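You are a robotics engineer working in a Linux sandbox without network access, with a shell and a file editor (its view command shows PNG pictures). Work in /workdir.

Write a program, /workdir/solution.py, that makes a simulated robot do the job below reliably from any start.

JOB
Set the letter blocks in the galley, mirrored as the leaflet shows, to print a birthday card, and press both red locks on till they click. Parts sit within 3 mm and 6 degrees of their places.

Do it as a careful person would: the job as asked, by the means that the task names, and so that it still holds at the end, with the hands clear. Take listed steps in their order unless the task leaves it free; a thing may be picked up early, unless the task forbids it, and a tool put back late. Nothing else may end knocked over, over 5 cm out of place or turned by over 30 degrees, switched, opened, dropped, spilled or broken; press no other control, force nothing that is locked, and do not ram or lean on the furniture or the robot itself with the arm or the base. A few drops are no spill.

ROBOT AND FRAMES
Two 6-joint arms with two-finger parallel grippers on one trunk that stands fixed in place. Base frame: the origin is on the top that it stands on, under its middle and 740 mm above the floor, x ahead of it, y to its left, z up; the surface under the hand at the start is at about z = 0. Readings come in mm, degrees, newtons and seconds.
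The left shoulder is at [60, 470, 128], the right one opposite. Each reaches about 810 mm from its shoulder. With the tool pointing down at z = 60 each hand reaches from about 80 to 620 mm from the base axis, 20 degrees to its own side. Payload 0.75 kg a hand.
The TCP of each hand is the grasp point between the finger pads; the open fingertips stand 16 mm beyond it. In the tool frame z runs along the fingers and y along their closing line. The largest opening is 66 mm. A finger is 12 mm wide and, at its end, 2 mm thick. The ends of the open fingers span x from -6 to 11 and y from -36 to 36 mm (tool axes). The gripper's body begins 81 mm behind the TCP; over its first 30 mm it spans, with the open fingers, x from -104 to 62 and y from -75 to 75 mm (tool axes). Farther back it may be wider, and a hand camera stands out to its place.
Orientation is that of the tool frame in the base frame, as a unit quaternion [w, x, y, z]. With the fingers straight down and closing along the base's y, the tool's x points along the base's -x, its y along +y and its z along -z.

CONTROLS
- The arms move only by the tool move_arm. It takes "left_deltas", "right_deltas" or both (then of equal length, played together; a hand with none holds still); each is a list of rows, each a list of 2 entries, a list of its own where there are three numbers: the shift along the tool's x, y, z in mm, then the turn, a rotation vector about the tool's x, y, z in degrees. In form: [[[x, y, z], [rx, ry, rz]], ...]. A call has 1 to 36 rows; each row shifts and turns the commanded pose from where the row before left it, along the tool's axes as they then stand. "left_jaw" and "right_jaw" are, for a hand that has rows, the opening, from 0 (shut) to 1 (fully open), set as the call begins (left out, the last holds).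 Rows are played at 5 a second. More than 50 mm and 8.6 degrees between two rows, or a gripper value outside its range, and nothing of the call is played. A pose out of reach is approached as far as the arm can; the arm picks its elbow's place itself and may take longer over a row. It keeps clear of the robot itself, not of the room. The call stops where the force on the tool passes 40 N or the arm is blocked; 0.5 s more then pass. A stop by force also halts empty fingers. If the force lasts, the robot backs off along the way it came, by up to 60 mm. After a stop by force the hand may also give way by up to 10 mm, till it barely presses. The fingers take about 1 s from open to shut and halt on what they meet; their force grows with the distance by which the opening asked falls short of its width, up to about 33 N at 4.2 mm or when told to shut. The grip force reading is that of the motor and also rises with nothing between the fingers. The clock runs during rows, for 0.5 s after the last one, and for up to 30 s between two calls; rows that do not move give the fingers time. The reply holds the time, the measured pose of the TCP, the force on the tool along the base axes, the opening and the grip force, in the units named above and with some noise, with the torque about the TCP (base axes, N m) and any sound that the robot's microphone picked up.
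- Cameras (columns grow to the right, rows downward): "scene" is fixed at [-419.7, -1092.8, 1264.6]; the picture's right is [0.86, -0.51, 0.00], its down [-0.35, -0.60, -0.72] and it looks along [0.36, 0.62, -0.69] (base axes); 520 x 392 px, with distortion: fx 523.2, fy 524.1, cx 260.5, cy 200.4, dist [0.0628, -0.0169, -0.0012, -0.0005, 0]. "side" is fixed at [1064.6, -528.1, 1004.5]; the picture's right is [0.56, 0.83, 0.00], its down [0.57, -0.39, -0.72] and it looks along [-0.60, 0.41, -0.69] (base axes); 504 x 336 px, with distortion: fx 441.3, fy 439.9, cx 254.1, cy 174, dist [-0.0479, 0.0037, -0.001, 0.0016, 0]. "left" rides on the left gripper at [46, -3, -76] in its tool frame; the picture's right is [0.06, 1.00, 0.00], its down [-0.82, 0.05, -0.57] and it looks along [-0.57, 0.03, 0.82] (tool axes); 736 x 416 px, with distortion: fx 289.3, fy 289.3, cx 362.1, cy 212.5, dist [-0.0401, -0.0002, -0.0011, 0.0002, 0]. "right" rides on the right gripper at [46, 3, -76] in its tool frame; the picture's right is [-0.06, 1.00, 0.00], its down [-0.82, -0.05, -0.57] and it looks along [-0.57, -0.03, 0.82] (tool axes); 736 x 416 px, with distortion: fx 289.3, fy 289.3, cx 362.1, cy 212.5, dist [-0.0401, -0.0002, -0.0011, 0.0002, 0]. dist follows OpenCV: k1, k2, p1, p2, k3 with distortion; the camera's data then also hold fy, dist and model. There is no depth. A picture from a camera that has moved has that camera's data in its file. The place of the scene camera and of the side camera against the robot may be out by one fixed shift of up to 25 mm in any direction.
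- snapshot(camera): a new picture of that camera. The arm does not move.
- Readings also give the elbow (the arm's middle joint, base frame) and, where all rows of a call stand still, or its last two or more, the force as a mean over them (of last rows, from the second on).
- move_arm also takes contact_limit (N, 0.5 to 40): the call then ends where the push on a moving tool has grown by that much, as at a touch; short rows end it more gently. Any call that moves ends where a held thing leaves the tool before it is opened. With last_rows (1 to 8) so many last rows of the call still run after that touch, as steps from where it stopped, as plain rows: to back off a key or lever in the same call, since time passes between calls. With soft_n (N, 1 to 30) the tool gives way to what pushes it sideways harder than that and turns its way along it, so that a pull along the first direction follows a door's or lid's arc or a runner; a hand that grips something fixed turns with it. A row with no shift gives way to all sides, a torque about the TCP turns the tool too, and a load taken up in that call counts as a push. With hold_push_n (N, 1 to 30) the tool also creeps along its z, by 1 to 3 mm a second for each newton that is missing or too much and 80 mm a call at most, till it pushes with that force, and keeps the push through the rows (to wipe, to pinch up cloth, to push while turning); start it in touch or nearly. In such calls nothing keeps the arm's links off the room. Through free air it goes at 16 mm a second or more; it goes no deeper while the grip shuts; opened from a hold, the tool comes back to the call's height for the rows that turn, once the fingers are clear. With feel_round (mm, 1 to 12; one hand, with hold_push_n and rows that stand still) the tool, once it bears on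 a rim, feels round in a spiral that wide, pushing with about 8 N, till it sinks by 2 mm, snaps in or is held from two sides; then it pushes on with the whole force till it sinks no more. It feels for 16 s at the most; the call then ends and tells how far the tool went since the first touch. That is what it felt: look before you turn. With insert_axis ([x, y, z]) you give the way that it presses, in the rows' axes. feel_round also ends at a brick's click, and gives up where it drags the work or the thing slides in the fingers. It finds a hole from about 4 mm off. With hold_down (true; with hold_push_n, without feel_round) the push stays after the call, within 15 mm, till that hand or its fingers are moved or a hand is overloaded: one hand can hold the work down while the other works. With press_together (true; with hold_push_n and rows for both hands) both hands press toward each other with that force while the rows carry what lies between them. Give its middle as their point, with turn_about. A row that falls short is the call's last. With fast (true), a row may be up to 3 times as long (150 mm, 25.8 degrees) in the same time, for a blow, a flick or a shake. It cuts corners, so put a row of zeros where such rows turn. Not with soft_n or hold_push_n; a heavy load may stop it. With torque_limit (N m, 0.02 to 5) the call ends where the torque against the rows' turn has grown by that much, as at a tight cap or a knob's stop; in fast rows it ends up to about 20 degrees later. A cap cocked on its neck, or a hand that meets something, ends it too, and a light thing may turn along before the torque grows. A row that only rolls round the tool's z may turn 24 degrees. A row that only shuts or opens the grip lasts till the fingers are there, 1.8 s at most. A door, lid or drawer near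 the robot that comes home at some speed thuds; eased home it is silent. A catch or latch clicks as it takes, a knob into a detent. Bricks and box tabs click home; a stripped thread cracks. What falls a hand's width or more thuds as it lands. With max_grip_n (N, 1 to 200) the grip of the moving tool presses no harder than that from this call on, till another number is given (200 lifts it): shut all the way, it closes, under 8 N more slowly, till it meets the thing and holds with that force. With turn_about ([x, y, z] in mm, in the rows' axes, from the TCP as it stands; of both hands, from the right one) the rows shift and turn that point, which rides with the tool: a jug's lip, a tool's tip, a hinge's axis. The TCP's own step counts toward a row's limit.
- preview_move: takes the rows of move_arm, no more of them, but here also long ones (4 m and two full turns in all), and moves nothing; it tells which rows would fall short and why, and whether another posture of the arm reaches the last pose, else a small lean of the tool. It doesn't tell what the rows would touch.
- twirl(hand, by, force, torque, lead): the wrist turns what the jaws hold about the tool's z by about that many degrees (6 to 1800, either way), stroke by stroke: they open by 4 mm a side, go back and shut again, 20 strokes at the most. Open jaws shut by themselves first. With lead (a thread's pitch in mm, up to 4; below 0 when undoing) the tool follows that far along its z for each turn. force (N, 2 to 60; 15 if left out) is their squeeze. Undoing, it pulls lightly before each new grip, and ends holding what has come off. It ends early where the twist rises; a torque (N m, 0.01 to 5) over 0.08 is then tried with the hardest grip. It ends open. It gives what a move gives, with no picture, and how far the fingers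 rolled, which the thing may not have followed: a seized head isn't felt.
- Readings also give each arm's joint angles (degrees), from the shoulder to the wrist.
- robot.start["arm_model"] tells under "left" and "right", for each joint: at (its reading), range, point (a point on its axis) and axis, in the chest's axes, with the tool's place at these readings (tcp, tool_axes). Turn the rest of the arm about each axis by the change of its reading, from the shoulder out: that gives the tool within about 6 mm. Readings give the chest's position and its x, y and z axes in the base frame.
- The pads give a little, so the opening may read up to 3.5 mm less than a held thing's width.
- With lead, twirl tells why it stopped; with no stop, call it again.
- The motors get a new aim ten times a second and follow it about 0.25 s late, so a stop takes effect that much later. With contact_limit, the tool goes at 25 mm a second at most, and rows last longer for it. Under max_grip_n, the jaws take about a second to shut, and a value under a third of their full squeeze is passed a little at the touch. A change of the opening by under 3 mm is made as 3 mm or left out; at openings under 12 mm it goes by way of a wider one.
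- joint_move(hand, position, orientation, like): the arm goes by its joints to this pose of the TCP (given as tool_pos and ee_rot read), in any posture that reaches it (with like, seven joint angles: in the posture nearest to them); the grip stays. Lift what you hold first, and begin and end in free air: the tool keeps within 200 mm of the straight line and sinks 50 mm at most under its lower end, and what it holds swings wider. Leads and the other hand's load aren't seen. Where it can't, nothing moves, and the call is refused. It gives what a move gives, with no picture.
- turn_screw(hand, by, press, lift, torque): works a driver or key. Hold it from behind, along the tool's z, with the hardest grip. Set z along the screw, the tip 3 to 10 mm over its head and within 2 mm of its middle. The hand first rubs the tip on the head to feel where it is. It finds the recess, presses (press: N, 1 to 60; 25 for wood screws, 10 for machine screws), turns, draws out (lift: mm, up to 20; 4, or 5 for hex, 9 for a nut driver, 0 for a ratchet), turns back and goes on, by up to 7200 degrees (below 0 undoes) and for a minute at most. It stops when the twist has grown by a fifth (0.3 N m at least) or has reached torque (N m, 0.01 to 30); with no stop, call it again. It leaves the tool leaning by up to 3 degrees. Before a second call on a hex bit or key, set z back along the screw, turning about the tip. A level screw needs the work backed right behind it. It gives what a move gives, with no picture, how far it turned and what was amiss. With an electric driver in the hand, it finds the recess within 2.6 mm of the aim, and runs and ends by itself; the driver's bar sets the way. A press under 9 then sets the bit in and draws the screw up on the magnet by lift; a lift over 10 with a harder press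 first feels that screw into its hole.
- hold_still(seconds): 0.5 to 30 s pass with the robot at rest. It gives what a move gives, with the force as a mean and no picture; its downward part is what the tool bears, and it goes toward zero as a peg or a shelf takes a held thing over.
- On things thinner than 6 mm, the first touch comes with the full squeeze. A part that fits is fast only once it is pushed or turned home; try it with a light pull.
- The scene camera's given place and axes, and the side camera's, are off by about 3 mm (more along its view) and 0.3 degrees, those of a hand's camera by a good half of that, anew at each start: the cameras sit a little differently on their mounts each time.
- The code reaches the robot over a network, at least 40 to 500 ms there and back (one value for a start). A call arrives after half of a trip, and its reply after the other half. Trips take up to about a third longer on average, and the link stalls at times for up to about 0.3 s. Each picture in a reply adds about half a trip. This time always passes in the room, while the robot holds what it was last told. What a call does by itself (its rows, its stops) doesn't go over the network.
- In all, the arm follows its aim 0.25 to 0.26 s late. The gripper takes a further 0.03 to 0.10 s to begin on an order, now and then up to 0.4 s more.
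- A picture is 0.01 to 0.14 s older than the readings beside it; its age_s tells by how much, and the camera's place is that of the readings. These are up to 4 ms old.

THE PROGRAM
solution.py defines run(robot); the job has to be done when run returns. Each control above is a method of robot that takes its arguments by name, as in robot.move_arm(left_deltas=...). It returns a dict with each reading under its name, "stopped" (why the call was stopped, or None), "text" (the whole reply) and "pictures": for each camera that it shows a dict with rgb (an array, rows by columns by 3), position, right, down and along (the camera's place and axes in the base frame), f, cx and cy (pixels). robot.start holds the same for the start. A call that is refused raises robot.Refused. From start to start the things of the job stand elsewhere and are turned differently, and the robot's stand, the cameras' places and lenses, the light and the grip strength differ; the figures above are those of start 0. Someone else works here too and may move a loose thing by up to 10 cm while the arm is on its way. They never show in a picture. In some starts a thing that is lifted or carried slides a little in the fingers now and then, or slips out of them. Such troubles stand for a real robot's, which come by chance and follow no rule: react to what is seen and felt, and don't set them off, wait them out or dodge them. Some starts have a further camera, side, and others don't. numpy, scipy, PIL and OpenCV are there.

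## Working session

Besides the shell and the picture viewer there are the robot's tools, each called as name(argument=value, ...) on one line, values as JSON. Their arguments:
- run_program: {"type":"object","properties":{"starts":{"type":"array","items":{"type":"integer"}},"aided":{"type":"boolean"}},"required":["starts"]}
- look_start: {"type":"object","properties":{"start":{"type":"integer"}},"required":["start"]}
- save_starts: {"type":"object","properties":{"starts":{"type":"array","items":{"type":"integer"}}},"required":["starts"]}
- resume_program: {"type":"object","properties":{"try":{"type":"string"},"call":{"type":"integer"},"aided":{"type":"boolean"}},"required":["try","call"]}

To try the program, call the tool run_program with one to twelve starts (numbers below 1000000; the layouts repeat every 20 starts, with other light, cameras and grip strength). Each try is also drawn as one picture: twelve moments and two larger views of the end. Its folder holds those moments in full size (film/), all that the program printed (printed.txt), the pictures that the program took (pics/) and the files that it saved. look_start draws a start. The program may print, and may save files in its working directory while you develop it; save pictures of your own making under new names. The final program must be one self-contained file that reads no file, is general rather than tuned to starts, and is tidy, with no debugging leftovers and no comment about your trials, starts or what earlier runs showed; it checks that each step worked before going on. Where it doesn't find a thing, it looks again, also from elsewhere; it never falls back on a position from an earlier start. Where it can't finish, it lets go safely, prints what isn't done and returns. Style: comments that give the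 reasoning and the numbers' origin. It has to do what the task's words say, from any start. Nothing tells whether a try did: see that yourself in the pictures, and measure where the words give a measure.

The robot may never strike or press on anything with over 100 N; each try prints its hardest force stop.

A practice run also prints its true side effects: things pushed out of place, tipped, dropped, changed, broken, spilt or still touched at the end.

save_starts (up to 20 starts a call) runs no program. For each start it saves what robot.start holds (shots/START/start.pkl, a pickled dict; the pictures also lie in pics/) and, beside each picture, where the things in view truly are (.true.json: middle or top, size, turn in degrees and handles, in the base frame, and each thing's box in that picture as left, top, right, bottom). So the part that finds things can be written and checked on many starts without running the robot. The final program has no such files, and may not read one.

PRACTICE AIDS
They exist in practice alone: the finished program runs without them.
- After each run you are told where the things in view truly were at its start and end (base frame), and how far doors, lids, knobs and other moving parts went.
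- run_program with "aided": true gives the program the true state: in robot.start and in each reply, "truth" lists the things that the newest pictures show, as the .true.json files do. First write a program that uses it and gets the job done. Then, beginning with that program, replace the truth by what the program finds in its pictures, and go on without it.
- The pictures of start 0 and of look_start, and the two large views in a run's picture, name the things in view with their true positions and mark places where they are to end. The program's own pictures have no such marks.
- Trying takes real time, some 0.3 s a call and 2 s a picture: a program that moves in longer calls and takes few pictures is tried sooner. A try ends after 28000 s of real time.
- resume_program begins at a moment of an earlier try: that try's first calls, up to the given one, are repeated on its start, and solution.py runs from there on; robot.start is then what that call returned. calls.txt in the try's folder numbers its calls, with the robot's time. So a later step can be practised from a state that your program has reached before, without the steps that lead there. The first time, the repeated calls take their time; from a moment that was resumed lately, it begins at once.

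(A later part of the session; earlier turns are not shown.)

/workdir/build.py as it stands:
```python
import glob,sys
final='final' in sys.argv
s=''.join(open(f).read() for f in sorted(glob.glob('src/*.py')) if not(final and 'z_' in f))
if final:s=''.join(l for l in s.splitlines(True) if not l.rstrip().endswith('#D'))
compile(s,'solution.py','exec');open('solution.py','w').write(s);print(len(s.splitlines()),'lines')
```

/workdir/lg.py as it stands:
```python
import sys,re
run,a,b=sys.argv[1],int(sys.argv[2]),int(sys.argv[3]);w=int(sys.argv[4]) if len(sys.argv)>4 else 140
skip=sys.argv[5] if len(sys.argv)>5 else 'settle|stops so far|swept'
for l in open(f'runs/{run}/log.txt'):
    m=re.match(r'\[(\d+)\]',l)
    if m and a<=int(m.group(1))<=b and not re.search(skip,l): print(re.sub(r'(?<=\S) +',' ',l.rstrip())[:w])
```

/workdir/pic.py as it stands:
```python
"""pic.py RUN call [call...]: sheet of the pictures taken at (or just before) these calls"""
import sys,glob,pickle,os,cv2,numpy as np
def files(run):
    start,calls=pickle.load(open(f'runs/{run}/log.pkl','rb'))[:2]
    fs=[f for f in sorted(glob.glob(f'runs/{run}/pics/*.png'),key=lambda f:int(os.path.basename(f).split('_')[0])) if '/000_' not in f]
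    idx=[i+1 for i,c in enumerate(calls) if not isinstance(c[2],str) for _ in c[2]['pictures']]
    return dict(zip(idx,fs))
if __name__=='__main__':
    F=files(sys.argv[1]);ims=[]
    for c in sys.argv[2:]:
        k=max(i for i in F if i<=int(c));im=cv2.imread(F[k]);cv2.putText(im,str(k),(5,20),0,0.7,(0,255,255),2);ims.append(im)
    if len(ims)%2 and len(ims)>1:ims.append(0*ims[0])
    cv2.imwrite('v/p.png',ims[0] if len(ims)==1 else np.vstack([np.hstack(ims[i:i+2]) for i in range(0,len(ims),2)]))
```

run_program(starts=[200,201,204,206,208,210,213,215])

```text
start 200: the program ran to its end; ended at 1172 s after 896 calls; force stops 0; side effects: none; picture: runs/029_start200/film.png
truly, at the start (base frame, mm): type galley middle [269.0, -50.0, 10.0], turned 154.0 degrees; letter h block middle [257.0, 177.0, 17.0], turned 24.0 degrees; letter a block middle [329.0, 327.0, 17.0], turned 25.0 degrees; letter p block middle [386.0, -256.0, 17.0], turned 109.0 degrees; letter p block middle [291.0, -224.0, 17.0], turned -146.0 degrees; letter y block middle [298.0, 247.0, 17.0], turned 8.0 degrees; letter b block middle [299.0, -309.0, 17.0], turned 178.0 degrees; letter i block middle [398.0, -350.0, 17.0], turned 94.0 degrees; letter r block middle [456.0, 365.0, 12.0], turned 100.0 degrees; letter t block middle [254.0, 355.0, 17.0], turned -114.0 degrees; letter h block middle [289.0, -404.0, 17.0], turned 108.0 degrees; letter d block middle [346.0, -386.0, 17.0], turned 107.0 degrees; letter a block middle [328.0, 160.0, 17.0], turned 150.0 degrees; letter y block middle [394.0, 265.0, 17.0], turned -132.0 degrees; line lock middle [455.0, 114.0, 13.0], turned 52.0 degrees; line lock middle [243.0, -343.0, 18.0], turned 150.0 degrees
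truly, at the end (base frame, mm): type galley middle [267.0, -56.0, 10.0], turned 156.0 degrees; letter h block middle [268.0, -24.0, 18.0], turned 156.0 degrees; letter a block middle [315.0, -45.0, 18.0], turned 156.0 degrees; letter p block middle [246.0, -78.0, 18.0], turned 156.0 degrees; letter p block middle [266.0, -87.0, 18.0], turned 156.0 degrees; letter y block middle [289.0, -97.0, 18.0], turned 157.0 degrees; letter b block middle [191.0, 9.0, 18.0], turned 156.0 degrees; letter i block middle [207.0, 1.0, 18.0], turned 156.0 degrees; letter r block middle [225.0, -5.0, 18.0], turned 156.0 degrees; letter t block middle [246.0, -14.0, 18.0], turned 156.0 degrees; letter h block middle [198.0, -57.0, 18.0], turned 156.0 degrees; letter d block middle [291.0, -35.0, 18.0], turned 156.0 degrees; letter a block middle [222.0, -67.0, 18.0], turned 156.0 degrees; letter y block middle [341.0, -56.0, 18.0], turned 156.0 degrees; line lock middle [366.0, -68.0, 19.0], turned -97.0 degrees; line lock middle [314.0, -108.0, 19.0], turned -54.0 degrees
Both words are set and both locks have clicked.
5 setbacks

start 201: the program ran to its end; ended at 1692 s after 1182 calls; force stops 0; side effects: none; picture: runs/029_start201/film.png
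truly, at the start (base frame, mm): type galley middle [333.0, -78.0, 10.0], turned -172.0 degrees; letter h block middle [304.0, 157.0, 17.0], turned 97.0 degrees; letter a block middle [354.0, 304.0, 17.0], turned -23.0 degrees; letter p block middle [268.0, -427.0, 17.0], turned 178.0 degrees; letter p block middle [263.0, -296.0, 17.0], turned -4.0 degrees; letter y block middle [354.0, 208.0, 17.0], turned 4.0 degrees; letter b block middle [378.0, -246.0, 17.0], turned 101.0 degrees; letter i block middle [398.0, -344.0, 17.0], turned 13.0 degrees; letter r block middle [243.0, 92.0, 17.0], turned 92.0 degrees; letter t block middle [285.0, 314.0, 17.0], turned 94.0 degrees; letter h block middle [408.0, -502.0, 12.0], turned -96.0 degrees; letter d block middle [196.0, -424.0, 12.0], turned 104.0 degrees; letter a block middle [269.0, 221.0, 17.0], turned -146.0 degrees; letter y block middle [383.0, 92.0, 17.0], turned -4.0 degrees; line lock middle [459.0, 192.0, 13.0], turned -24.0 degrees; line lock middle [311.0, -378.0, 18.0], turned 132.0 degrees
truly, at the end (base frame, mm): type galley middle [333.0, -78.0, 10.0], turned -172.0 degrees; letter h block middle [275.0, -116.0, 18.0], turned -172.0 degrees; letter a block middle [370.0, -44.0, 18.0], turned -173.0 degrees; letter p block middle [349.0, -106.0, 18.0], turned -172.0 degrees; letter p block middle [326.0, -109.0, 18.0], turned -172.0 degrees; letter y block middle [398.0, -40.0, 18.0], turned -172.0 degrees; letter b block middle [235.0, -63.0, 18.0], turned -172.0 degrees; letter i block middle [253.0, -60.0, 18.0], turned 8.0 degrees; letter r block middle [271.0, -57.0, 18.0], turned -172.0 degrees; letter t block middle [294.0, -54.0, 18.0], turned -172.0 degrees; letter h block middle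 [318.0, -51.0, 18.0], turned 8.0 degrees; letter d block middle [343.0, -48.0, 18.0], turned -173.0 degrees; letter a block middle [301.0, -112.0, 18.0], turned -172.0 degrees; letter y block middle [374.0, -102.0, 18.0], turned -172.0 degrees; line lock middle [424.0, -37.0, 20.0], turned 51.0 degrees; line lock middle [401.0, -98.0, 19.0], turned -41.0 degrees
Stopped: it has been tried often enough
Not done: the lock of BIRTHDAY
12 setbacks

start 204: the program ran to its end; ended at 1443 s after 965 calls; force stops 0; side effects: none; picture: runs/029_start204/film.png
truly, at the start (base frame, mm): type galley middle [271.0, 59.0, 10.0], turned 162.0 degrees; letter h block middle [312.0, 215.0, 17.0], turned -150.0 degrees; letter a block middle [462.0, 349.0, 12.0], turned 114.0 degrees; letter p block middle [269.0, -328.0, 17.0], turned 14.0 degrees; letter p block middle [369.0, -78.0, 12.0], turned -71.0 degrees; letter y block middle [347.0, 382.0, 17.0], turned 32.0 degrees; letter b block middle [386.0, -228.0, 17.0], turned -162.0 degrees; letter i block middle [389.0, -409.0, 12.0], turned -166.0 degrees; letter r block middle [395.0, 406.0, 17.0], turned 179.0 degrees; letter t block middle [272.0, 406.0, 17.0], turned -174.0 degrees; letter h block middle [457.0, -219.0, 12.0], turned 1.0 degrees; letter d block middle [404.0, -324.0, 17.0], turned 18.0 degrees; letter a block middle [461.0, 293.0, 12.0], turned 116.0 degrees; letter y block middle [399.0, 244.0, 17.0], turned -112.0 degrees; line lock middle [233.0, 347.0, 18.0], turned 111.0 degrees; line lock middle [331.0, -273.0, 18.0], turned -167.0 degrees
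truly, at the end (base frame, mm): type galley middle [271.0, 59.0, 10.0], turned 162.0 degrees; letter h block middle [203.0, 51.0, 18.0], turned -18.0 degrees; letter a block middle [228.0, 43.0, 18.0], turned 162.0 degrees; letter p block middle [274.0, 27.0, 18.0], turned 162.0 degrees; letter p block middle [252.0, 34.0, 18.0], turned 162.0 degrees; letter y block middle [298.0, 20.0, 18.0], turned 162.0 degrees; letter b block middle [190.0, 116.0, 18.0], turned 162.0 degrees; letter i block middle [207.0, 110.0, 18.0], turned -18.0 degrees; letter r block middle [224.0, 105.0, 18.0], turned 162.0 degrees; letter t block middle [247.0, 98.0, 18.0], turned 162.0 degrees; letter h block middle [269.0, 90.0, 18.0], turned -18.0 degrees; letter d block middle [294.0, 82.0, 18.0], turned 162.0 degrees; letter a block middle [319.0, 74.0, 18.0], turned 162.0 degrees; letter y block middle [345.0, 66.0, 18.0], turned 162.0 degrees; line lock middle [371.0, 57.0, 19.0], turned -88.0 degrees; line lock middle [324.0, 11.0, 19.0], turned 46.0 degrees
Both words are set and both locks have clicked.
4 setbacks

start 206: the program ran to its end; ended at 1449 s after 1134 calls; force stops 0; side effects: none; picture: runs/029_start206/film.png
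truly, at the start (base frame, mm): type galley middle [263.0, 64.0, 10.0], turned -177.0 degrees; letter h block middle [323.0, 273.0, 17.0], turned 117.0 degrees; letter a block middle [284.0, 335.0, 17.0], turned -26.0 degrees; letter p block middle [407.0, -346.0, 12.0], turned 142.0 degrees; letter p block middle [207.0, -108.0, 17.0], turned 144.0 degrees; letter y block middle [270.0, 445.0, 17.0], turned 144.0 degrees; letter b block middle [404.0, -246.0, 12.0], turned -148.0 degrees; letter i block middle [237.0, -360.0, 12.0], turned -34.0 degrees; letter r block middle [225.0, 286.0, 17.0], turned -30.0 degrees; letter t block middle [218.0, 443.0, 17.0], turned 15.0 degrees; letter h block middle [407.0, -89.0, 12.0], turned -13.0 degrees; letter d block middle [284.0, -229.0, 17.0], turned 124.0 degrees; letter a block middle [157.0, 200.0, 12.0], turned 93.0 degrees; letter y block middle [408.0, 330.0, 12.0], turned -165.0 degrees; line lock middle [189.0, 378.0, 18.0], turned -95.0 degrees; line lock middle [201.0, -268.0, 18.0], turned -67.0 degrees
truly, at the end (base frame, mm): type galley middle [262.0, 63.0, 10.0], turned -176.0 degrees; letter h block middle [249.0, 92.0, 18.0], turned -176.0 degrees; letter a block middle [229.0, 32.0, 18.0], turned -176.0 degrees; letter p block middle [254.0, 34.0, 18.0], turned -176.0 degrees; letter p block middle [277.0, 36.0, 18.0], turned -176.0 degrees; letter y block middle [302.0, 37.0, 18.0], turned -176.0 degrees; letter b block middle [166.0, 86.0, 18.0], turned -176.0 degrees; letter i block middle [184.0, 87.0, 18.0], turned -176.0 degrees; letter r block middle [202.0, 88.0, 18.0], turned -176.0 degrees; letter t block middle [225.0, 90.0, 18.0], turned -176.0 degrees; letter h block middle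 [202.0, 30.0, 18.0], turned 4.0 degrees; letter d block middle [275.0, 94.0, 18.0], turned -176.0 degrees; letter a block middle [301.0, 96.0, 18.0], turned -176.0 degrees; letter y block middle [329.0, 97.0, 18.0], turned -176.0 degrees; line lock middle [329.0, 39.0, 19.0], turned 119.0 degrees; line lock middle [356.0, 99.0, 19.0], turned 81.0 degrees
Both words are set and both locks have clicked.
9 setbacks

start 208: the program ran to its end; ended at 1103 s after 888 calls; force stops 0; side effects: none; picture: runs/029_start208/film.png
truly, at the start (base frame, mm): type galley middle [289.0, 60.0, 10.0], turned -170.0 degrees; letter h block middle [407.0, 309.0, 12.0], turned -172.0 degrees; letter a block middle [219.0, 369.0, 17.0], turned 167.0 degrees; letter p block middle [230.0, -295.0, 17.0], turned -23.0 degrees; letter p block middle [302.0, -135.0, 17.0], turned -41.0 degrees; letter y block middle [343.0, 427.0, 17.0], turned -91.0 degrees; letter b block middle [260.0, -360.0, 12.0], turned 108.0 degrees; letter i block middle [397.0, -196.0, 12.0], turned -157.0 degrees; letter r block middle [220.0, 256.0, 17.0], turned 24.0 degrees; letter t block middle [199.0, 203.0, 12.0], turned 89.0 degrees; letter h block middle [336.0, -297.0, 17.0], turned 100.0 degrees; letter d block middle [258.0, -186.0, 17.0], turned 5.0 degrees; letter a block middle [274.0, 359.0, 17.0], turned -33.0 degrees; letter y block middle [407.0, 206.0, 12.0], turned 31.0 degrees; line lock middle [272.0, 464.0, 18.0], turned -127.0 degrees; line lock middle [206.0, -158.0, 18.0], turned 146.0 degrees
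truly, at the end (base frame, mm): type galley middle [289.0, 58.0, 10.0], turned -169.0 degrees; letter h block middle [273.0, 85.0, 18.0], turned 11.0 degrees; letter a block middle [260.0, 24.0, 18.0], turned -169.0 degrees; letter p block middle [284.0, 28.0, 18.0], turned -169.0 degrees; letter p block middle [307.0, 32.0, 18.0], turned -169.0 degrees; letter y block middle [351.0, 100.0, 18.0], turned -170.0 degrees; letter b block middle [191.0, 69.0, 18.0], turned -169.0 degrees; letter i block middle [208.0, 73.0, 18.0], turned -169.0 degrees; letter r block middle [226.0, 76.0, 18.0], turned -169.0 degrees; letter t block middle [249.0, 81.0, 18.0], turned -169.0 degrees; letter h block middle [233.0, 18.0, 18.0], turned -169.0 degrees; letter d block middle [298.0, 90.0, 18.0], turned -169.0 degrees; letter a block middle [324.0, 94.0, 18.0], turned -169.0 degrees; letter y block middle [332.0, 37.0, 18.0], turned -169.0 degrees; line lock middle [358.0, 42.0, 19.0], turned -32.0 degrees; line lock middle [378.0, 105.0, 19.0], turned -22.0 degrees
Both words are set and both locks have clicked.
3 setbacks

start 210: the program ran to its end; ended at 926 s after 756 calls; force stops 0; side effects: none; picture: runs/029_start210/film.png
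truly, at the start (base frame, mm): type galley middle [316.0, -20.0, 10.0], turned 176.0 degrees; letter h block middle [371.0, 205.0, 17.0], turned 91.0 degrees; letter a block middle [393.0, 378.0, 17.0], turned -96.0 degrees; letter p block middle [403.0, -218.0, 17.0], turned 28.0 degrees; letter p block middle [291.0, -174.0, 17.0], turned -45.0 degrees; letter y block middle [355.0, 305.0, 17.0], turned -106.0 degrees; letter b block middle [331.0, -325.0, 17.0], turned -15.0 degrees; letter i block middle [253.0, -308.0, 17.0], turned 164.0 degrees; letter r block middle [194.0, 151.0, 12.0], turned 8.0 degrees; letter t block middle [265.0, 345.0, 17.0], turned 110.0 degrees; letter h block middle [395.0, -354.0, 17.0], turned 13.0 degrees; letter d block middle [357.0, -272.0, 17.0], turned 1.0 degrees; letter a block middle [315.0, 224.0, 17.0], turned -118.0 degrees; letter y block middle [268.0, 398.0, 17.0], turned 138.0 degrees; line lock middle [458.0, 252.0, 13.0], turned -159.0 degrees; line lock middle [261.0, -369.0, 18.0], turned -82.0 degrees
truly, at the end (base frame, mm): type galley middle [316.0, -22.0, 10.0], turned 177.0 degrees; letter h block middle [306.0, 7.0, 18.0], turned 177.0 degrees; letter a block middle [358.0, 5.0, 18.0], turned 177.0 degrees; letter p block middle [304.0, -51.0, 18.0], turned 177.0 degrees; letter p block middle [326.0, -52.0, 18.0], turned 177.0 degrees; letter y block middle [352.0, -53.0, 18.0], turned 177.0 degrees; letter b block middle [222.0, 12.0, 18.0], turned 177.0 degrees; letter i block middle [240.0, 11.0, 18.0], turned 177.0 degrees; letter r block middle [259.0, 10.0, 18.0], turned 177.0 degrees; letter t block middle [282.0, 8.0, 18.0], turned 177.0 degrees; letter h block middle [252.0, -48.0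, 18.0], turned -3.0 degrees; letter d block middle [332.0, 6.0, 18.0], turned 177.0 degrees; letter a block middle [278.0, -49.0, 18.0], turned 177.0 degrees; letter y block middle [386.0, 3.0, 18.0], turned 177.0 degrees; line lock middle [413.0, 2.0, 19.0], turned -94.0 degrees; line lock middle [379.0, -54.0, 19.0], turned -178.0 degrees
Both words are set and both locks have clicked.
3 setbacks

start 213: the program ran to its end; ended at 810 s after 672 calls; force stops 0; side effects: none; picture: runs/029_start213/film.png
truly, at the start (base frame, mm): type galley middle [284.0, 26.0, 10.0], turned -136.0 degrees; letter h block middle [388.0, 318.0, 17.0], turned -46.0 degrees; letter a block middle [335.0, 232.0, 17.0], turned 125.0 degrees; letter p block middle [385.0, -180.0, 17.0], turned -106.0 degrees; letter p block middle [288.0, -159.0, 17.0], turned -85.0 degrees; letter y block middle [340.0, 401.0, 17.0], turned 24.0 degrees; letter b block middle [326.0, -226.0, 17.0], turned 46.0 degrees; letter i block middle [365.0, -356.0, 17.0], turned 74.0 degrees; letter r block middle [258.0, 271.0, 17.0], turned -24.0 degrees; letter t block middle [398.0, 194.0, 17.0], turned -46.0 degrees; letter h block middle [234.0, -310.0, 17.0], turned 3.0 degrees; letter d block middle [265.0, -252.0, 17.0], turned 70.0 degrees; letter a block middle [251.0, 385.0, 17.0], turned -125.0 degrees; letter y block middle [266.0, 220.0, 17.0], turned 111.0 degrees; line lock middle [392.0, 247.0, 18.0], turned 87.0 degrees; line lock middle [459.0, -315.0, 13.0], turned 118.0 degrees
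truly, at the end (base frame, mm): type galley middle [283.0, 25.0, 10.0], turned -136.0 degrees; letter h block middle [388.0, 318.0, 17.0], turned -46.0 degrees; letter a block middle [277.0, -20.0, 18.0], turned -137.0 degrees; letter p block middle [324.0, 20.0, 22.0], turned 134.0 degrees; letter p block middle [296.0, -3.0, 18.0], turned -136.0 degrees; letter y block middle [340.0, 401.0, 17.0], turned 24.0 degrees; letter b block middle [326.0, -226.0, 17.0], turned 46.0 degrees; letter i block middle [365.0, -356.0, 17.0], turned 74.0 degrees; letter r block middle [258.0, 271.0, 17.0], turned -24.0 degrees; letter t block middle [398.0, 194.0, 17.0], turned -46.0 degrees; letter h block middle [258.0, -39.0, 18.0], turned -136.0 degrees; letter d block middle [265.0, -252.0, 17.0], turned 70.0 degrees; letter a block middle [287.0, 327.0, 17.0], turned -125.0 degrees; letter y block middle [266.0, 220.0, 17.0], turned 111.0 degrees; line lock middle [392.0, 247.0, 18.0], turned 87.0 degrees; line lock middle [459.0, -315.0, 13.0], turned 118.0 degrees
Stopped: no part for P, letter 4 of HAPPY is to be seen within reach
Not done: P, letter 4 of HAPPY; Y, letter 5 of HAPPY; B, letter 1 of BIRTHDAY; I, letter 2 of BIRTHDAY; R, letter 3 of BIRTHDAY; T, letter 4 of BIRTHDAY; H, letter 5 of BIRTHDAY; D, letter 6 of BIRTHDAY; A, letter 7 of BIRTHDAY; Y, letter 8 of BIRTHDAY; the lock of HAPPY; the lock of BIRTHDAY
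3 setbacks

start 215: the program ran to its end; ended at 4003 s after 2040 calls; force stops 0; side effects: none; picture: runs/029_start215/film.png
truly, at the start (base frame, mm): type galley middle [311.0, -16.0, 10.0], turned -177.0 degrees; letter h block middle [458.0, 382.0, 12.0], turned -76.0 degrees; letter a block middle [370.0, 401.0, 17.0], turned 21.0 degrees; letter p block middle [342.0, -353.0, 17.0], turned 95.0 degrees; letter p block middle [287.0, -194.0, 17.0], turned -70.0 degrees; letter y block middle [455.0, 274.0, 12.0], turned -41.0 degrees; letter b block middle [458.0, -171.0, 12.0], turned 128.0 degrees; letter i block middle [330.0, -307.0, 17.0], turned -41.0 degrees; letter r block middle [262.0, 252.0, 17.0], turned 154.0 degrees; letter t block middle [287.0, 347.0, 17.0], turned -128.0 degrees; letter h block middle [260.0, -248.0, 17.0], turned -9.0 degrees; letter d block middle [385.0, -186.0, 17.0], turned -10.0 degrees; letter a block middle [297.0, 402.0, 17.0], turned -165.0 degrees; letter y block middle [449.0, 199.0, 12.0], turned 3.0 degrees; line lock middle [273.0, 194.0, 18.0], turned 86.0 degrees; line lock middle [240.0, -348.0, 18.0], turned -37.0 degrees
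truly, at the end (base frame, mm): type galley middle [311.0, -16.0, 10.0], turned -177.0 degrees; letter h block middle [458.0, 382.0, 12.0], turned -76.0 degrees; letter a block middle [277.0, -46.0, 18.0], turned -177.0 degrees; letter p block middle [302.0, -46.0, 18.0], turned -177.0 degrees; letter p block middle [325.0, -44.0, 18.0], turned -177.0 degrees; letter y block middle [351.0, -43.0, 18.0], turned -176.0 degrees; letter b block middle [257.0, 15.0, 21.0], turned 94.0 degrees; letter i block middle [332.0, -305.0, 17.0], turned -40.0 degrees; letter r block middle [262.0, 252.0, 17.0], turned 154.0 degrees; letter t block middle [287.0, 347.0, 17.0], turned -128.0 degrees; letter h block middle [250.0, -48.0, 18.0], turned 3.0 degrees; letter d block middle [387.0, -183.0, 17.0], turned -10.0 degrees; letter a block middle [297.0, 402.0, 17.0], turned -165.0 degrees; letter y block middle [449.0, 199.0, 12.0], turned 3.0 degrees; line lock middle [273.0, 194.0, 18.0], turned 86.0 degrees; line lock middle [243.0, -346.0, 18.0], turned -36.0 degrees
Stopped: no part for B, letter 1 of BIRTHDAY is to be seen within reach
Not done: B, letter 1 of BIRTHDAY; I, letter 2 of BIRTHDAY; R, letter 3 of BIRTHDAY; T, letter 4 of BIRTHDAY; H, letter 5 of BIRTHDAY; D, letter 6 of BIRTHDAY; A, letter 7 of BIRTHDAY; Y, letter 8 of BIRTHDAY; the lock of HAPPY; the lock of BIRTHDAY
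1 setbacks
```

```bash
cd /workdir; python3 build.py; for s in 200 204 206 208 210 201 213 215; do echo "== $s"; grep -E "FAULT|SETBACK|STOPPED|NOT SET|clicked|tipped|examine" runs/029_start$s/log.txt | sed -E 's/ +/ /g; s/SETBACK //; s/the part isn.t where it was/moved/' | cut -c1-75 | head -22 | paste -sd';' | cut -c1-1100; done
```

```text
2076 lines
== 200
[83] moved;[268] FAULT drop B 0.69 [232.54 -89.26 48.21];[273] the part has slipped;[296] examine B [ 182.46 -131.11] 4 0;[296] == B, letter 1 of BIRTHDAY right cost 0.00 lean 32 open 48 B [ 175.79;[334] FAULT drop B 0.22 [376.2 6.56 42.34];[340] the part has slipped;[362] examine B [372.18 5.56] 4 1;[456] the block doesn't go into its channel;[774] FAULT drop lock 1.00 [124.12 39.57 48.03];[778] the part has slipped;[828] clicked True;[888] clicked True
== 204
[91] FAULT drop H 0.87 [237.08 16.4 49.14];[96] the part has slipped;[117] examine H [268.23 23.29] 4 0;[117] == H, letter 1 of HAPPY left cost 0.00 lean 32 open 48 H [262.58 19.2;[220] FAULT drop P 0.57 [ 261.21 -127.16 47.56];[225] the part has slipped;[245] examine P [267.56 -79.56] 4 0;[294] == P, letter 4 of HAPPY right cost 0.08 lean 32 open 48 P [259.47 -82;[593] the galley isn't where it was;[800] FAULT drop lock 0.37 [ 326.47 -182.91 47.56];[805] the part has slipped;[880] clicked True;[957] clicked True
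== 206
[152] FAULT drop P 0.97 [259.52 37.66 50.27];[157] the part has slipped;[175] examine P [269.47 42.47] 4 1;[179] moved;[201] something is in the block's way;[234] something is in the block's way;[261] FAULT drop P 1.00 [262.57 34.36 46.45];[266] the part has slipped;[364] examine P [ 374.62 -325.4 ] 4 0;[391] examine P [289.38 -23.95] 4 0;[391] == P, letter 4 of HAPPY right cost 0.24 lean 32 open 37 P [276.99 -19;[446] the part has slipped;[484] the part has slipped;[926] FAULT drop lock 0.62 [279.2 -82.89 46.13];[931] the part has slipped;[954] examine lock [ 218.42 -138.23] 4 0;[1010] clicked True;[1013] == the lock of BIRTHDAY right cost 0.00 lean 32 open 38 lock [ 213.2;[1019] moved;[1043] examine lock [ 219.76 -131.69] 4 0;[1048] == the lock of BIRTHDAY right cost 0.00 lean 40 open 38 lock [ 210.4;[1126] clicked True
== 208
[122] FAULT drop A 0.48 [280.25 211.92 47.66];[127] the part has slipped;[145] examine A [ 273.92 -154.19] 4 0;[158] examine A [ 214.55 -127.12] 4 0;[171] examine A [282.25 -78.69] 4 0;[186] examine A [239.13 222.71] 4 0;[493] FAULT drop H 0.72 [322.69 142.74 48.71];[498] the part has slipped;[591] == A, letter 7 of BIRTHDAY left cost 0.00 lean 32 open 42 A [280.23 2;[735] FAULT drop lock 0.50 [323.47 259.01 46.51];[740] the part has slipped;[836] clicked True;[880] clicked True
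== 210
[86] FAULT drop H 0.76 [ 289.29 -117.3 48.77];[91] the part has slipped;[107] examine H [ 294.6 -112.09] 4 0;[107] == H, letter 1 of HAPPY right cost 0.00 lean 32 open 40 H [ 295.98 -1;[143] FAULT drop H 0.78 [231.54 -32.31 47.49];[148] the part has slipped;[619] FAULT drop lock 0.46 [ 311.7 -233.97 47.52];[624] the part has slipped;[692] clicked True;[745] clicked True
== 201
[277] FAULT drop Y 1.00 [162.46 -1.13 49.69];[281] the part has slipped;[301] FAULT drop Y 0.62 [220.63 51.5 48.06];[305] the part has slipped;[323] examine Y [ 181.71 -252.03] 4 0;[336] examine Y [ 370.21 -205.33] 4 0;[535] examine H [ 377.07 -206.9 ] 4 0;[738] FAULT drop lock 0.64 [278.83 75.84 45.79];[742] the part has slipped;[829] clicked True;[841] moved;[862] examine lock [295. 110.8] 4 1;[871] moved;[892] examine lock [294.74 111.5 ] 4 1;[901] moved;[922] examine lock [295.73 111.73] 4 1;[931] moved;[952] examine lock [295.14 111.56] 4 1;[961] moved;[982] examine lock [295.49 112.23] 4 1;[991] moved;[1012] examine lock [294.62 112.1 ] 4 0
== 213
[125] moved;[175] FAULT drop P 0.88 [308.34 -14.41 50.07];[180] the part has slipped;[201] examine P [322.11 0.82] 4 0;[296] examine P [330.98 21.95] 4 0;[340] examine P [320.87 -1.19] 4 0;[405] something is in the block's way;[471] examine P [326.7 17.76] 4 0;[551] examine P [343.26 7.76] 4 0;[582] examine P [335.77 37.05] 4 0;[632] examine P [339.7 16. ] 4 0
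== 215
[310] FAULT drop B 0.79 [263.6 -24.37 50.53];[315] the part has slipped;[336] examine B [262.82 3.77] 4 0;[349] examine B [409.91 174.37] 4 0;[367] examine B [ 214.48 -171.46] 4 0;[382] examine B [231.48 169.54] 4 0;[395] examine B [300.55 169.08] 4 0;[408] examine B [379.48 169.54] 4 0;[426] examine B [ 387. -146.39] 4 0;[447] examine B [200.99 175.48] 4 0;[460] examine B [345.32 170.93] 4 0;[476] examine B [412.36 242.73] 4 0;[489] examine B [413.27 350.01] 4 0;[502] examine B [410.82 416.81] 4 0;[527] examine B [ 238.87 -316.85] 4 0;[540] examine B [ 430.76 -206.58] 4 0;[553] examine B [ 430.41 -173.9 ] 4 0;[566] examine B [ 426.37 -134.51] 4 0;[582] examine B [ 220.02 -134.17] 4 0;[604] examine B [ 358.28 -386.04] 4 0;[617] examine B [ 388.5 -385.46] 4 0;[633] examine B [ 242.1 -378.09] 4 0
```

```bash
cd /workdir && python3 lg.py 029_start201 836 875 130 'settle|swept|galley|held| set '; python3 lg.py 029_start201 1010 1182 130 'settle|swept|galley|held| set |press' | head -30; python3 lg.py 029_start213 176 202 130 'settle|swept|held' | head; python3 pic.py 029_start213 192 195 198 201; cp v/p.png v/p1.png; python3 pic.py 029_start215 327 330 333 336; python3 - <<'EOF'
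import cv2,numpy as np
a=cv2.imread('v/p1.png');b=cv2.imread('v/p.png')
cv2.imwrite('v/p.png',cv2.resize(np.vstack([a,b]),None,fx=0.8,fy=0.8,interpolation=cv2.INTER_AREA))
EOF
```

```text
[837] == the lock of BIRTHDAY right cost 1.66 lean 16 open 38 lock [295.79 112.71 2.32]
[841] SETBACK the part isn't where it was
[862] examine lock [295. 110.8] 4 1
[867] == the lock of BIRTHDAY right cost 1.77 lean 16 open 38 lock [294.97 112.57 3.12]
[871] SETBACK the part isn't where it was
[1012] examine lock [294.62 112.1 ] 4 0
[1012] lying lock 493 520 3.00 [289.35 102.19 15.89] [-0.01 1. 0.04] 145
[1012] lying lock 495 520 3.00 [289.32 102.22 15.87] [-0. 1. 0.04] 145
[1012] lying lock 499 520 3.00 [289.33 102.2 15.89] [0. 1. 0.04] 146
[1012] lying lock 500 520 3.00 [289.27 102.21 15.91] [0.01 1. 0.04] 146
[1017] == the lock of BIRTHDAY left cost 0.00 lean 32 open 38 lock [289.27 102.21 15.91] [164. 0.] tipped
[1023] see lying q 0.43 [ 0.85 5.11 2.4 3.39 -1.45 -0.03]
[1023] SETBACK the part isn't where it was
[1046] examine lock [295.47 111.18] 4 1
[1051] == the lock of BIRTHDAY right cost 1.73 lean 16 open 38 lock [295.13 112.47 2.94]
[1055] SETBACK the part isn't where it was
[1076] examine lock [295.31 111.48] 4 1
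[1081] == the lock of BIRTHDAY right cost 2.83 lean 24 open 38 lock [295.12 112.36 2.75]
[1086] SETBACK the part isn't where it was
[1108] examine lock [295.36 111.54] 4 0
[1108] lying lock 403 520 -2.00 [304.19 124.28 16.03] [ 0.03 1. -0.04] -33
[1108] lying lock 487 520 3.00 [289.3 102.89 15.18] [-0.01 1. 0.04] 145
[1108] lying lock 492 520 3.00 [289.4 102.92 15.12] [-0. 1. 0.03] 145
[1108] lying lock 495 520 3.00 [289.32 102.9 15.16] [0. 1. 0.04] 145
[1113] == the lock of BIRTHDAY left cost 0.00 lean 40 open 38 lock [289.32 102.9 15.16] [164. 0.] tipped
[1119] see lying q 0.99 [-1.18 3.7 -1.55 -2.97 -0.2 -0.01]
[1119] part lock [-1.18 3.7 -1.55 -2.97 -0.2 -0.01] z 18.8 score 2.00
[1121] see lying q 1.00 [ 0.17 -0.06 0.06 1.44 -0.08 -0.01]
[1121] part lock [ 0.17 -0.06 0.06 1.44 -0.08 -0.01] z 18.7 score 2.00
[1127] gripped 22.8 23.99999997598216
[1128] in hand [ 0.24 -0. 0.21 0. 0.12 0. ]
[1144] == the lock of BIRTHDAY right cost 0.79 lean 16 open 38 lock [179.6 -0.33 0. ]
[1148] part lock [ 1.25 -1.8 -0.12 0.29 -0.16 90.12] z -0.1 score 1.72
[1150] part lock [ 0.12 -0. -1.4 0.1 0.18 90.12] z -1.5 score 1.71
[1154] gripped 22.5 24.0
[180] SETBACK the part has slipped
[201] examine P [322.11 0.82] 4 0
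```

View /workdir/v/p.png

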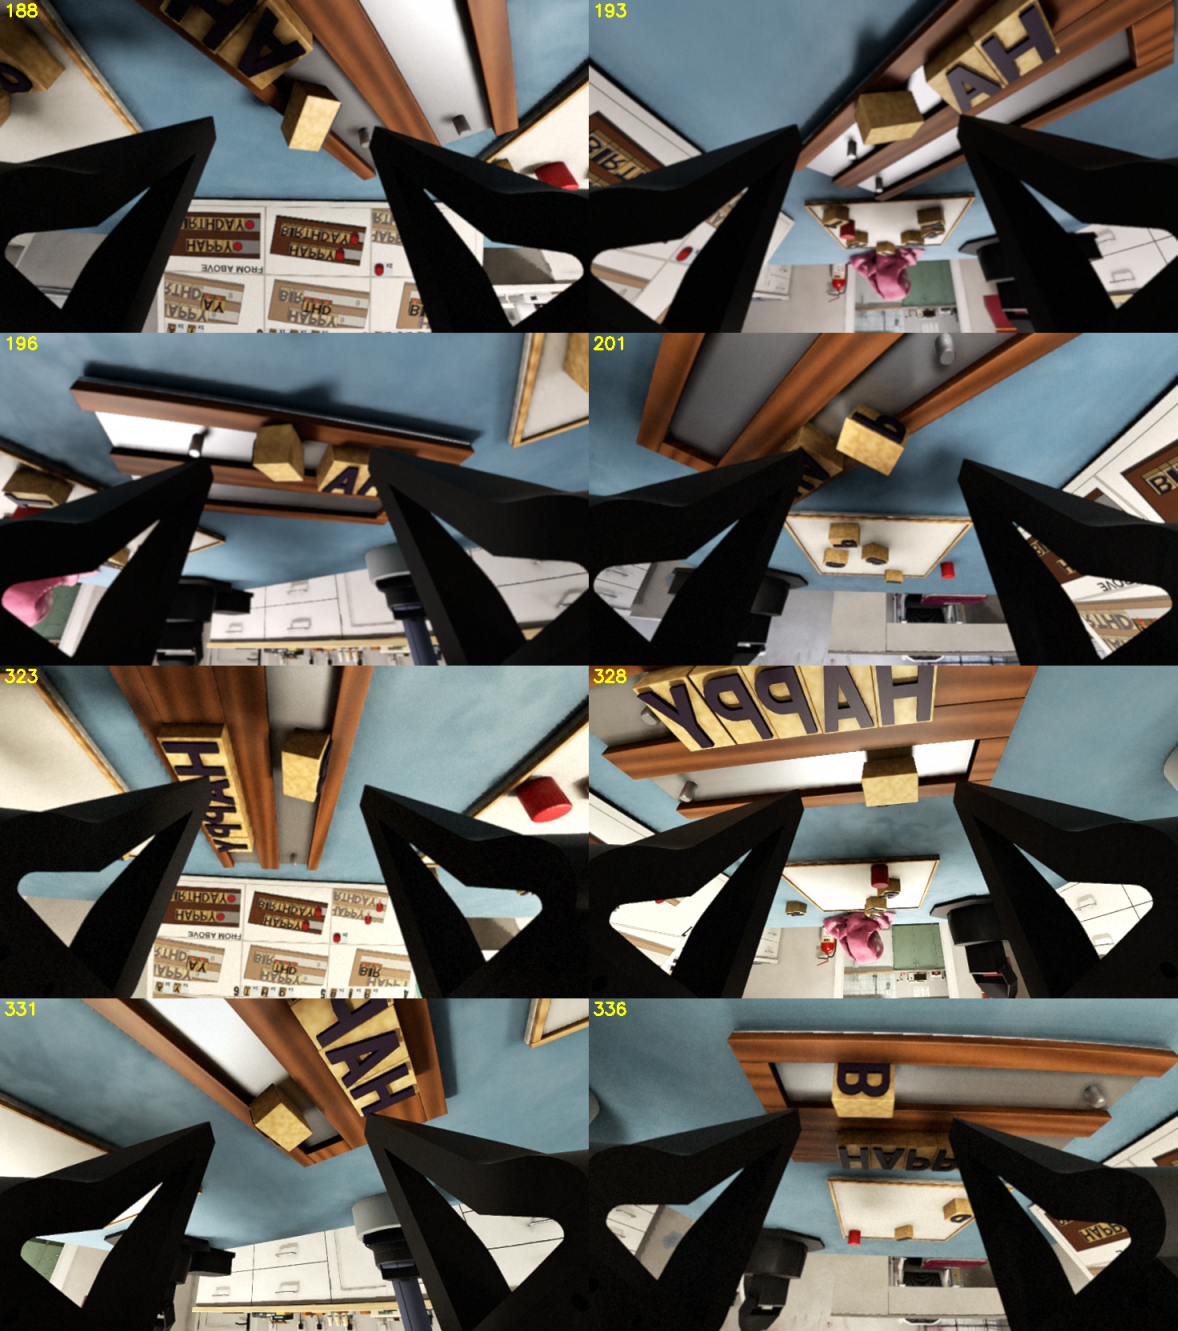

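```bash
cd /workdir && sed -n '/^def block_edges/,/^def lock_edges/p;/^def spread/,/^class Leaflet/p' src/b_vision.py | grep -v '^\s*$'
```

```text
def block_edges(letter, eye, body=True):
    """The letter, unless it is seen edge on or from behind, and the body's silhouette."""
    glyph = GLYPH_EDGES[letter].copy()
    glyph[facing(glyph, eye), 2] = BODY_TOP         # where the letter's wall is seen, the colour changes at its foot
    glyph[:, 6:9] *= -1
    box, normals = BODY_EDGES[letter]
    seen = np.einsum("nij,nj->ni", normals, eye - box[:, :3]) > 0
    box = box[seen[:, 0] != seen[:, 1]]
    if unit(eye - (0, 0, BLOCK_TOP))[Z] < 0.25:
        return box
    return np.vstack([glyph, box]) if body else glyph
def lock_edges(eye):
def spread(*sigmas):
    return np.diag(np.square(np.array(sigmas, float)))
def pixels_per_mm(picture, T):
    return picture.lens[0, 0] / max(T[2, 3], 50)
# ---------------------------------------------------------------------------------------------- searching
def galley_template(step, angle):
    """+1 on the galley's wood, -1 in its channels and in a band round it."""
    half = round(152 / step)
    layers = np.zeros((2, 2 * half + 1, 2 * half + 1), np.uint8)
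    for layer, polygon in zip(layers, (GALLEY_OUTLINE, [(-134, -70), (134, -70), (134, 70), (-134, 70)])):
        points = np.array(polygon) @ turn(Z, angle)[:2, :2].T / step + half
        cv2.fillPoly(layer, [np.round(points * 16).astype(np.int32)], 1, shift=4)
    return 2 * layers[0].astype(np.float32) - layers[1]
def galley_wood(picture):
    """+1 for reddish-brown, -1 for anything else; 0 where hidden, and on the blocks' yellower wood."""
    r, g, b = cv2.split(picture.rgb.astype(np.float32))
    brown = (r - b > 0.25 * (r + 10)) & (g - b > 0.1 * (r - b))
    return np.where(brown, g - b < 0.58 * (r - b), -1.0).astype(np.float32) * picture.free
def search_galley(pictures, cameras, centre, radius, angles, step):
    """The best-matching galley poses, one for each angle, from the pictures laid together on the rails' plane."""
    span = np.arange(-radius - 152, radius + 152 + step / 2, step)
    xs, ys = centre[0] + span, centre[1] + span
    total = weight = 0
    for picture, camera in zip(pictures, cameras):
        view = picture.plan(galley_wood(picture), inverse(camera), xs, ys, RAIL_TOP)
        total, weight = total + view, weight + abs(view)
    mosaic = (total / np.maximum(weight, 1)).astype(np.float32)
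    found = []
    for angle in angles:
        template = galley_template(step, angle)
        _, score, _, (i, j) = cv2.minMaxLoc(cv2.matchTemplate(mosaic, template, cv2.TM_CCORR))
        half = len(template) // 2
        found.append((score * step ** 2, shift(xs[i + half], ys[j + half]) @ turn(Z, angle)))
    return sorted(found, key=lambda f: -f[0])
class LetterMatcher:
    """Correlates round patches of a top view with every letter at every tenth degree."""
    STEP, RADIUS = 1.5, 14      # mm a pixel, pixels
    def __init__(self):
        span = np.arange(-self.RADIUS, self.RADIUS + 1)
        i, j = np.meshgrid(span, span)
        inside = np.hypot(i, j) <= self.RADIUS
        self.i, self.j = i[inside], j[inside]
        self.keys, patterns, masks = [], [], []
        for letter, contours in GLYPHS.items():
            drawing = np.ones((256, 256), np.float32)       # 4 pixels a millimetre
            cv2.fillPoly(drawing, [np.round(np.array(c) * 4 + 128).astype(np.int32) for c in contours], 0)
            drawing = cv2.GaussianBlur(drawing, (0, 0), 3.5)
            for angle in range(0, 180 if letter in SYMMETRIC else 360, 10):
                p = np.c_[self.i, self.j] * self.STEP @ turn(Z, angle)[:2, :2]
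                mask = np.all(abs(p) < size(letter)[:2] / 2, 1)
                pattern = Picture.sample(drawing, p * 4 + 128)
                self.keys.append((letter, angle))
                patterns.append(unit((pattern - pattern[mask].mean()) * mask))
                masks.append(mask)
        self.patterns, self.masks = np.float32(patterns).T, np.float32(masks).T
        bare = np.maximum(self.patterns, 0)
        self.bare = bare / bare.sum(0)
    def scores(self, view, wood, rows, columns):
        """Faint patterns score low, and so do those that have no wood round the letter."""
        around = rows[:, None] + self.j, columns[:, None] + self.i
        patches = view[around]
        patches -= patches.mean(1, keepdims=True)
        count = self.masks.sum(0)
        variance = np.square(patches) @ self.masks - np.square(patches @ self.masks) / count
        match = patches @ self.patterns / np.sqrt(variance + 0.015 * count)
        return match * np.minimum(1, np.float32(wood[around]) @ self.bare / 0.7)
MATCHER = LetterMatcher()
def peaks(scores, places, least, distance):
    """Indices of the best scores, no two of them closer than distance."""
    kept = []
    for k in np.argsort(-scores):
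        if scores[k] < least:
            break
        if all(np.linalg.norm(places[k] - places[other]) > distance for other in kept):
            kept.append(k)
    return kept
def disc_mean(view, radius):
    n = math.ceil(radius)
    disc = np.float32(np.hypot(*np.mgrid[-n:n + 1, -n:n + 1]) <= radius)
    return cv2.filter2D(np.float32(view), -1, disc / disc.sum(), borderType=cv2.BORDER_CONSTANT)
def lock_red(layers):
    """1 for full red; the lamp's glare turns it pink, which counts for less."""
    redness = layers[..., SCARLET] / (layers[..., RED] + 25)
    return np.float32(np.where(redness > 0.3, 1, 0.6 * (redness > 0.12)))
def reaches_for(picture, T, error):
    """Search widths in pixels that close in from an error in millimetres."""
    return np.geomspace(max(3.0, error * pixels_per_mm(picture, T)), 2, 4)
def fit_askew(picture, kind, T, mask):
    """The best fit of a part that may lean on a rim or a rail, given where its top is."""
    top = shift(z=size(kind)[Z])
    guesses = [T @ top @ turn(Z, way) @ turn(X, 14) @ turn(Z, -way) @ inverse(top) for way in range(0, 360, 60)]
    return max((fit_edges(picture, part_edges(kind), guess, spread(4, 4, 6, 8, 8, 6), reaches_for(picture, T, 3.5), mask=mask)
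                for guess in guesses), key=lambda fit: fit.quality)
def search_parts(picture, T, x_range, y_range, cov, mask):
    """Blocks and locks that stand upright near z = 0 of the frame T (given in the camera's frame): (kind, fit, score)."""
    step, border = MATCHER.STEP, MATCHER.RADIUS + 1
    xs, ys = (np.arange(low - border * step, high + border * step, step) for low, high in (x_range, y_range))
    blur = max(0.3, 0.5 * pixels_per_mm(picture, T @ shift(np.mean(x_range), np.mean(y_range))))
    layers = cv2.GaussianBlur(picture.layers, (0, 0), blur)
    inner = np.zeros((len(ys), len(xs)), bool)
    inner[border:-border, border:-border] = True
    found = []
    def refine(kind, row, column, angle, score):
        guess = T @ shift(xs[column], ys[row]) @ turn(Z, angle)
        fit = fit_edges(picture, part_edges(kind), guess, cov, reaches_for(picture, guess, 2.5), mask=mask)
        if fit.quality < 0.8 and score > 0.7 and kind not in ("I", LOCK) and pixels_per_mm(picture, guess) > 1.7:
            askew = fit_askew(picture, kind, fit.T, mask)
            fit = askew if askew.quality > fit.quality + 0.15 else fit
        return kind, fit, score + fit.quality - 0.1 * (kind == "I")      # any letter's stroke passes for an I
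    view = picture.plan(layers, T, xs, ys, BLOCK_TOP - 1)
    visible = picture.plan(mask, T, xs, ys, BLOCK_TOP - 1)
    tan = view[..., WOOD] > 0.22 * (view[..., RED] + 10)
    # Where the lamp glares on a block, its wood is nearly white and its letter only a little darker.
    looks = (view[..., INKLESS], tan), (view[..., RED] / 100, tan | (view[..., RED] > 200))
    def scores(cells):
        return np.maximum(*(MATCHER.scores(*look, *cells.T) for look in looks))
    cells = np.argwhere(inner & (disc_mean(tan, 12) > 0.1) & (disc_mean(visible, 10) > 0.97))
    top_scores = np.concatenate([scores(some).max(1) for some in np.array_split(cells, len(cells) // 500 + 1)])
    for k in peaks(top_scores, cells * step, 0.55, 14):
        # Similar letters peak at slightly different places: try the best few that differ.
        near = cells[np.linalg.norm(cells - cells[k], axis=1) * step < 5]
        table = scores(near)
        best, trials = table.max(0), []
        for t in np.argsort(-best):
            letter, angle = MATCHER.keys[t]
            if len(trials) == 3 or best[t] < best.max() - 0.2:
                break
            if all(letter != l or abs((angle - a + 180) % 360 - 180) > 40 for l, a, _ in trials):
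                trials.append((letter, angle, t))
        found.append(max((refine(l, *near[table[:, t].argmax()], a, best[t]) for l, a, t in trials), key=lambda f: f[2]))
    # A lock is red both where its top and where its foot would be, and unlike a cloth not all round them.
    foot, top = (picture.plan(lock_red(layers), T, xs, ys, z) for z in (0, LOCK_TOP))
    cover = disc_mean(foot + top, LOCK_RADIUS / step) / 2
    cover *= inner & (picture.plan(mask, T, xs, ys, LOCK_TOP) > 0) & (disc_mean(top > 0, 45 / step) < 0.45)
    cells = np.argwhere((cover > 0.7) & (cover == cv2.dilate(cover, np.ones((9, 9)))))
    for row, column in cells[peaks(cover[tuple(cells.T)], cells * step, 0.7, 22)]:
        found.append(refine(LOCK, row, column, 0, cover[row, column]))
    # Of two finds that overlap only the better one stands.
    found = [f for f in found if f[1].quality > 0.6 and f[2] > 1.42]
    places = np.array([(inverse(T) @ fit.T)[:2, 3] for _, fit, _ in found])
    return [found[k] for k in peaks(np.array([f[2] for f in found]), places, 0, 16)]
def colour_cover(picture, kind, T, xs, ys, mask):
    """Where a part's colour fills a patch too wide for a tray's rim, at half a part's height over the frame T."""
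    r, g, b = cv2.split(cv2.GaussianBlur(picture.rgb.astype(np.float32), (0, 0), 1))
    coloured = lock_red(picture.layers) if kind == LOCK else (r - b > 0.2 * (r + 10)) & (g - b > 0.58 * (r - b))
    view, step = picture.plan(np.float32(coloured) * mask, T, xs, ys, 12), xs[1] - xs[0]
    return disc_mean(view, 18 / step) * (cv2.dilate(disc_mean(view > 0, 6 / step), np.ones((7, 7))) > 0.9)
def ways_to_lie(kind):
    """A part's poses on each of its faces at every 15 degrees, with its middle at the origin."""
    faces = [turn(X, angle) for angle in (0, 90, 180)]
    if kind != LOCK:
        faces += [turn(X, 270), turn(Y, 90), turn(Y, 270)]
    return [turn(Z, angle) @ face @ shift(z=-size(kind)[Z] / 2) for face in faces
            for angle in range(0, 1 if kind == LOCK and abs(face[Z, Z]) > 0.5 else 360, 15)]
def marking(picture, kind, T):
    """Whether the letter, or a lock's hole, is where this pose has it: from 1 to -1, and 0 if it faces away.
    A part's outline is the same when it is turned end for end, so only this tells which way it lies."""
    eye = inverse(T)[:3, 3]
    if kind == LOCK:
        points, view = np.array([(x, y, 0) for x in (-1, 1) for y in (-1, 1)]), -unit(eye)[Z]
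    else:
        points, view = GLYPH_EDGES[kind][:, :3] - 1.5 * GLYPH_EDGES[kind][:, 6:9], unit(eye - (0, 0, BLOCK_TOP))[Z]
    values = picture.sample(picture.layers, picture.project(apply(T, points)))
    if kind == LOCK:
        around = picture.sample(picture.layers, picture.project(apply(T, 6 * points)))
        dark = values[:, RED] < 0.7 * np.median(around[:, RED])
    else:
        dark = values[:, WOOD] < 0.15 * (values[:, RED] + 10)
    return (2 * dark.mean() - 1) * (view > 0.2)
def fit_lying(picture, kind, T, error, mask):
    """The fit of a part that lies on any face, from a pose that may be off by about this error."""
    about = shift(z=-size(kind)[Z] / 2)
    to_part = np.stack([untwist(inverse(about) @ nudge @ about) / 0.01 for nudge in NUDGES], 1)
    cov = to_part @ spread(*[error] * 3, *[1.5 * error] * 3) @ to_part.T
    return fit_edges(picture, part_edges(kind), T, cov, reaches_for(picture, T, error), mask=mask)
def finger_offset(pictures, tool):
    """How far the open fingers lie from where the camera's given place puts them (tool frame).
    They are black and stay put in the picture, so the brightest value of each pixel shows them cleanly."""
    picture = pictures[0]
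    light = cv2.GaussianBlur(np.max([p.rgb.mean(2) for p in pictures], 0).astype(np.float32), (0, 0), 0.7)
    points, normals = [], []
    for side in (1, -1):
        for a, b, n in (((14.1, 22.6, -19.1), (7.9, 4.4, 16), 14), ((7.5, 0, 16), (-1.3, 0, 16), 8),
                        ((-1.3, 0, 16), (-13.9, 3.4, -19.1), 14)):
            line = (np.linspace(a, b, n + 4)[2:-2] + (0, FULL_OPENING / 2, 0)) * (1, side, 1)
            d = unit(np.diff(picture.project(apply(tool, line[[0, -1]])), axis=0)[0])
            points.append(line)
            normals.append(np.tile(side * np.array([-d[1], d[0]]), (n, 1)))
    points, normals = np.vstack(points), np.vstack(normals)
    offset = np.zeros(3)
    for step, width in ((1.0, 2.5), (0.5, 1.5), (0.2, 1.0), (0.07, 0.8)):
        n = 6 if step == 1 else 3
        trials = offset + step * np.array(list(itertools.product(range(-n, n + 1), repeat=3)))
        u = picture.project(apply(tool, trials[:, None] + points))
        outside, inside = (picture.sample(light, u + s * width * normals) for s in (1, -1))
        offset = trials[np.sum((outside - inside) / (outside + inside + 40), 1).argmax()]
    return offset
class Leaflet:
```

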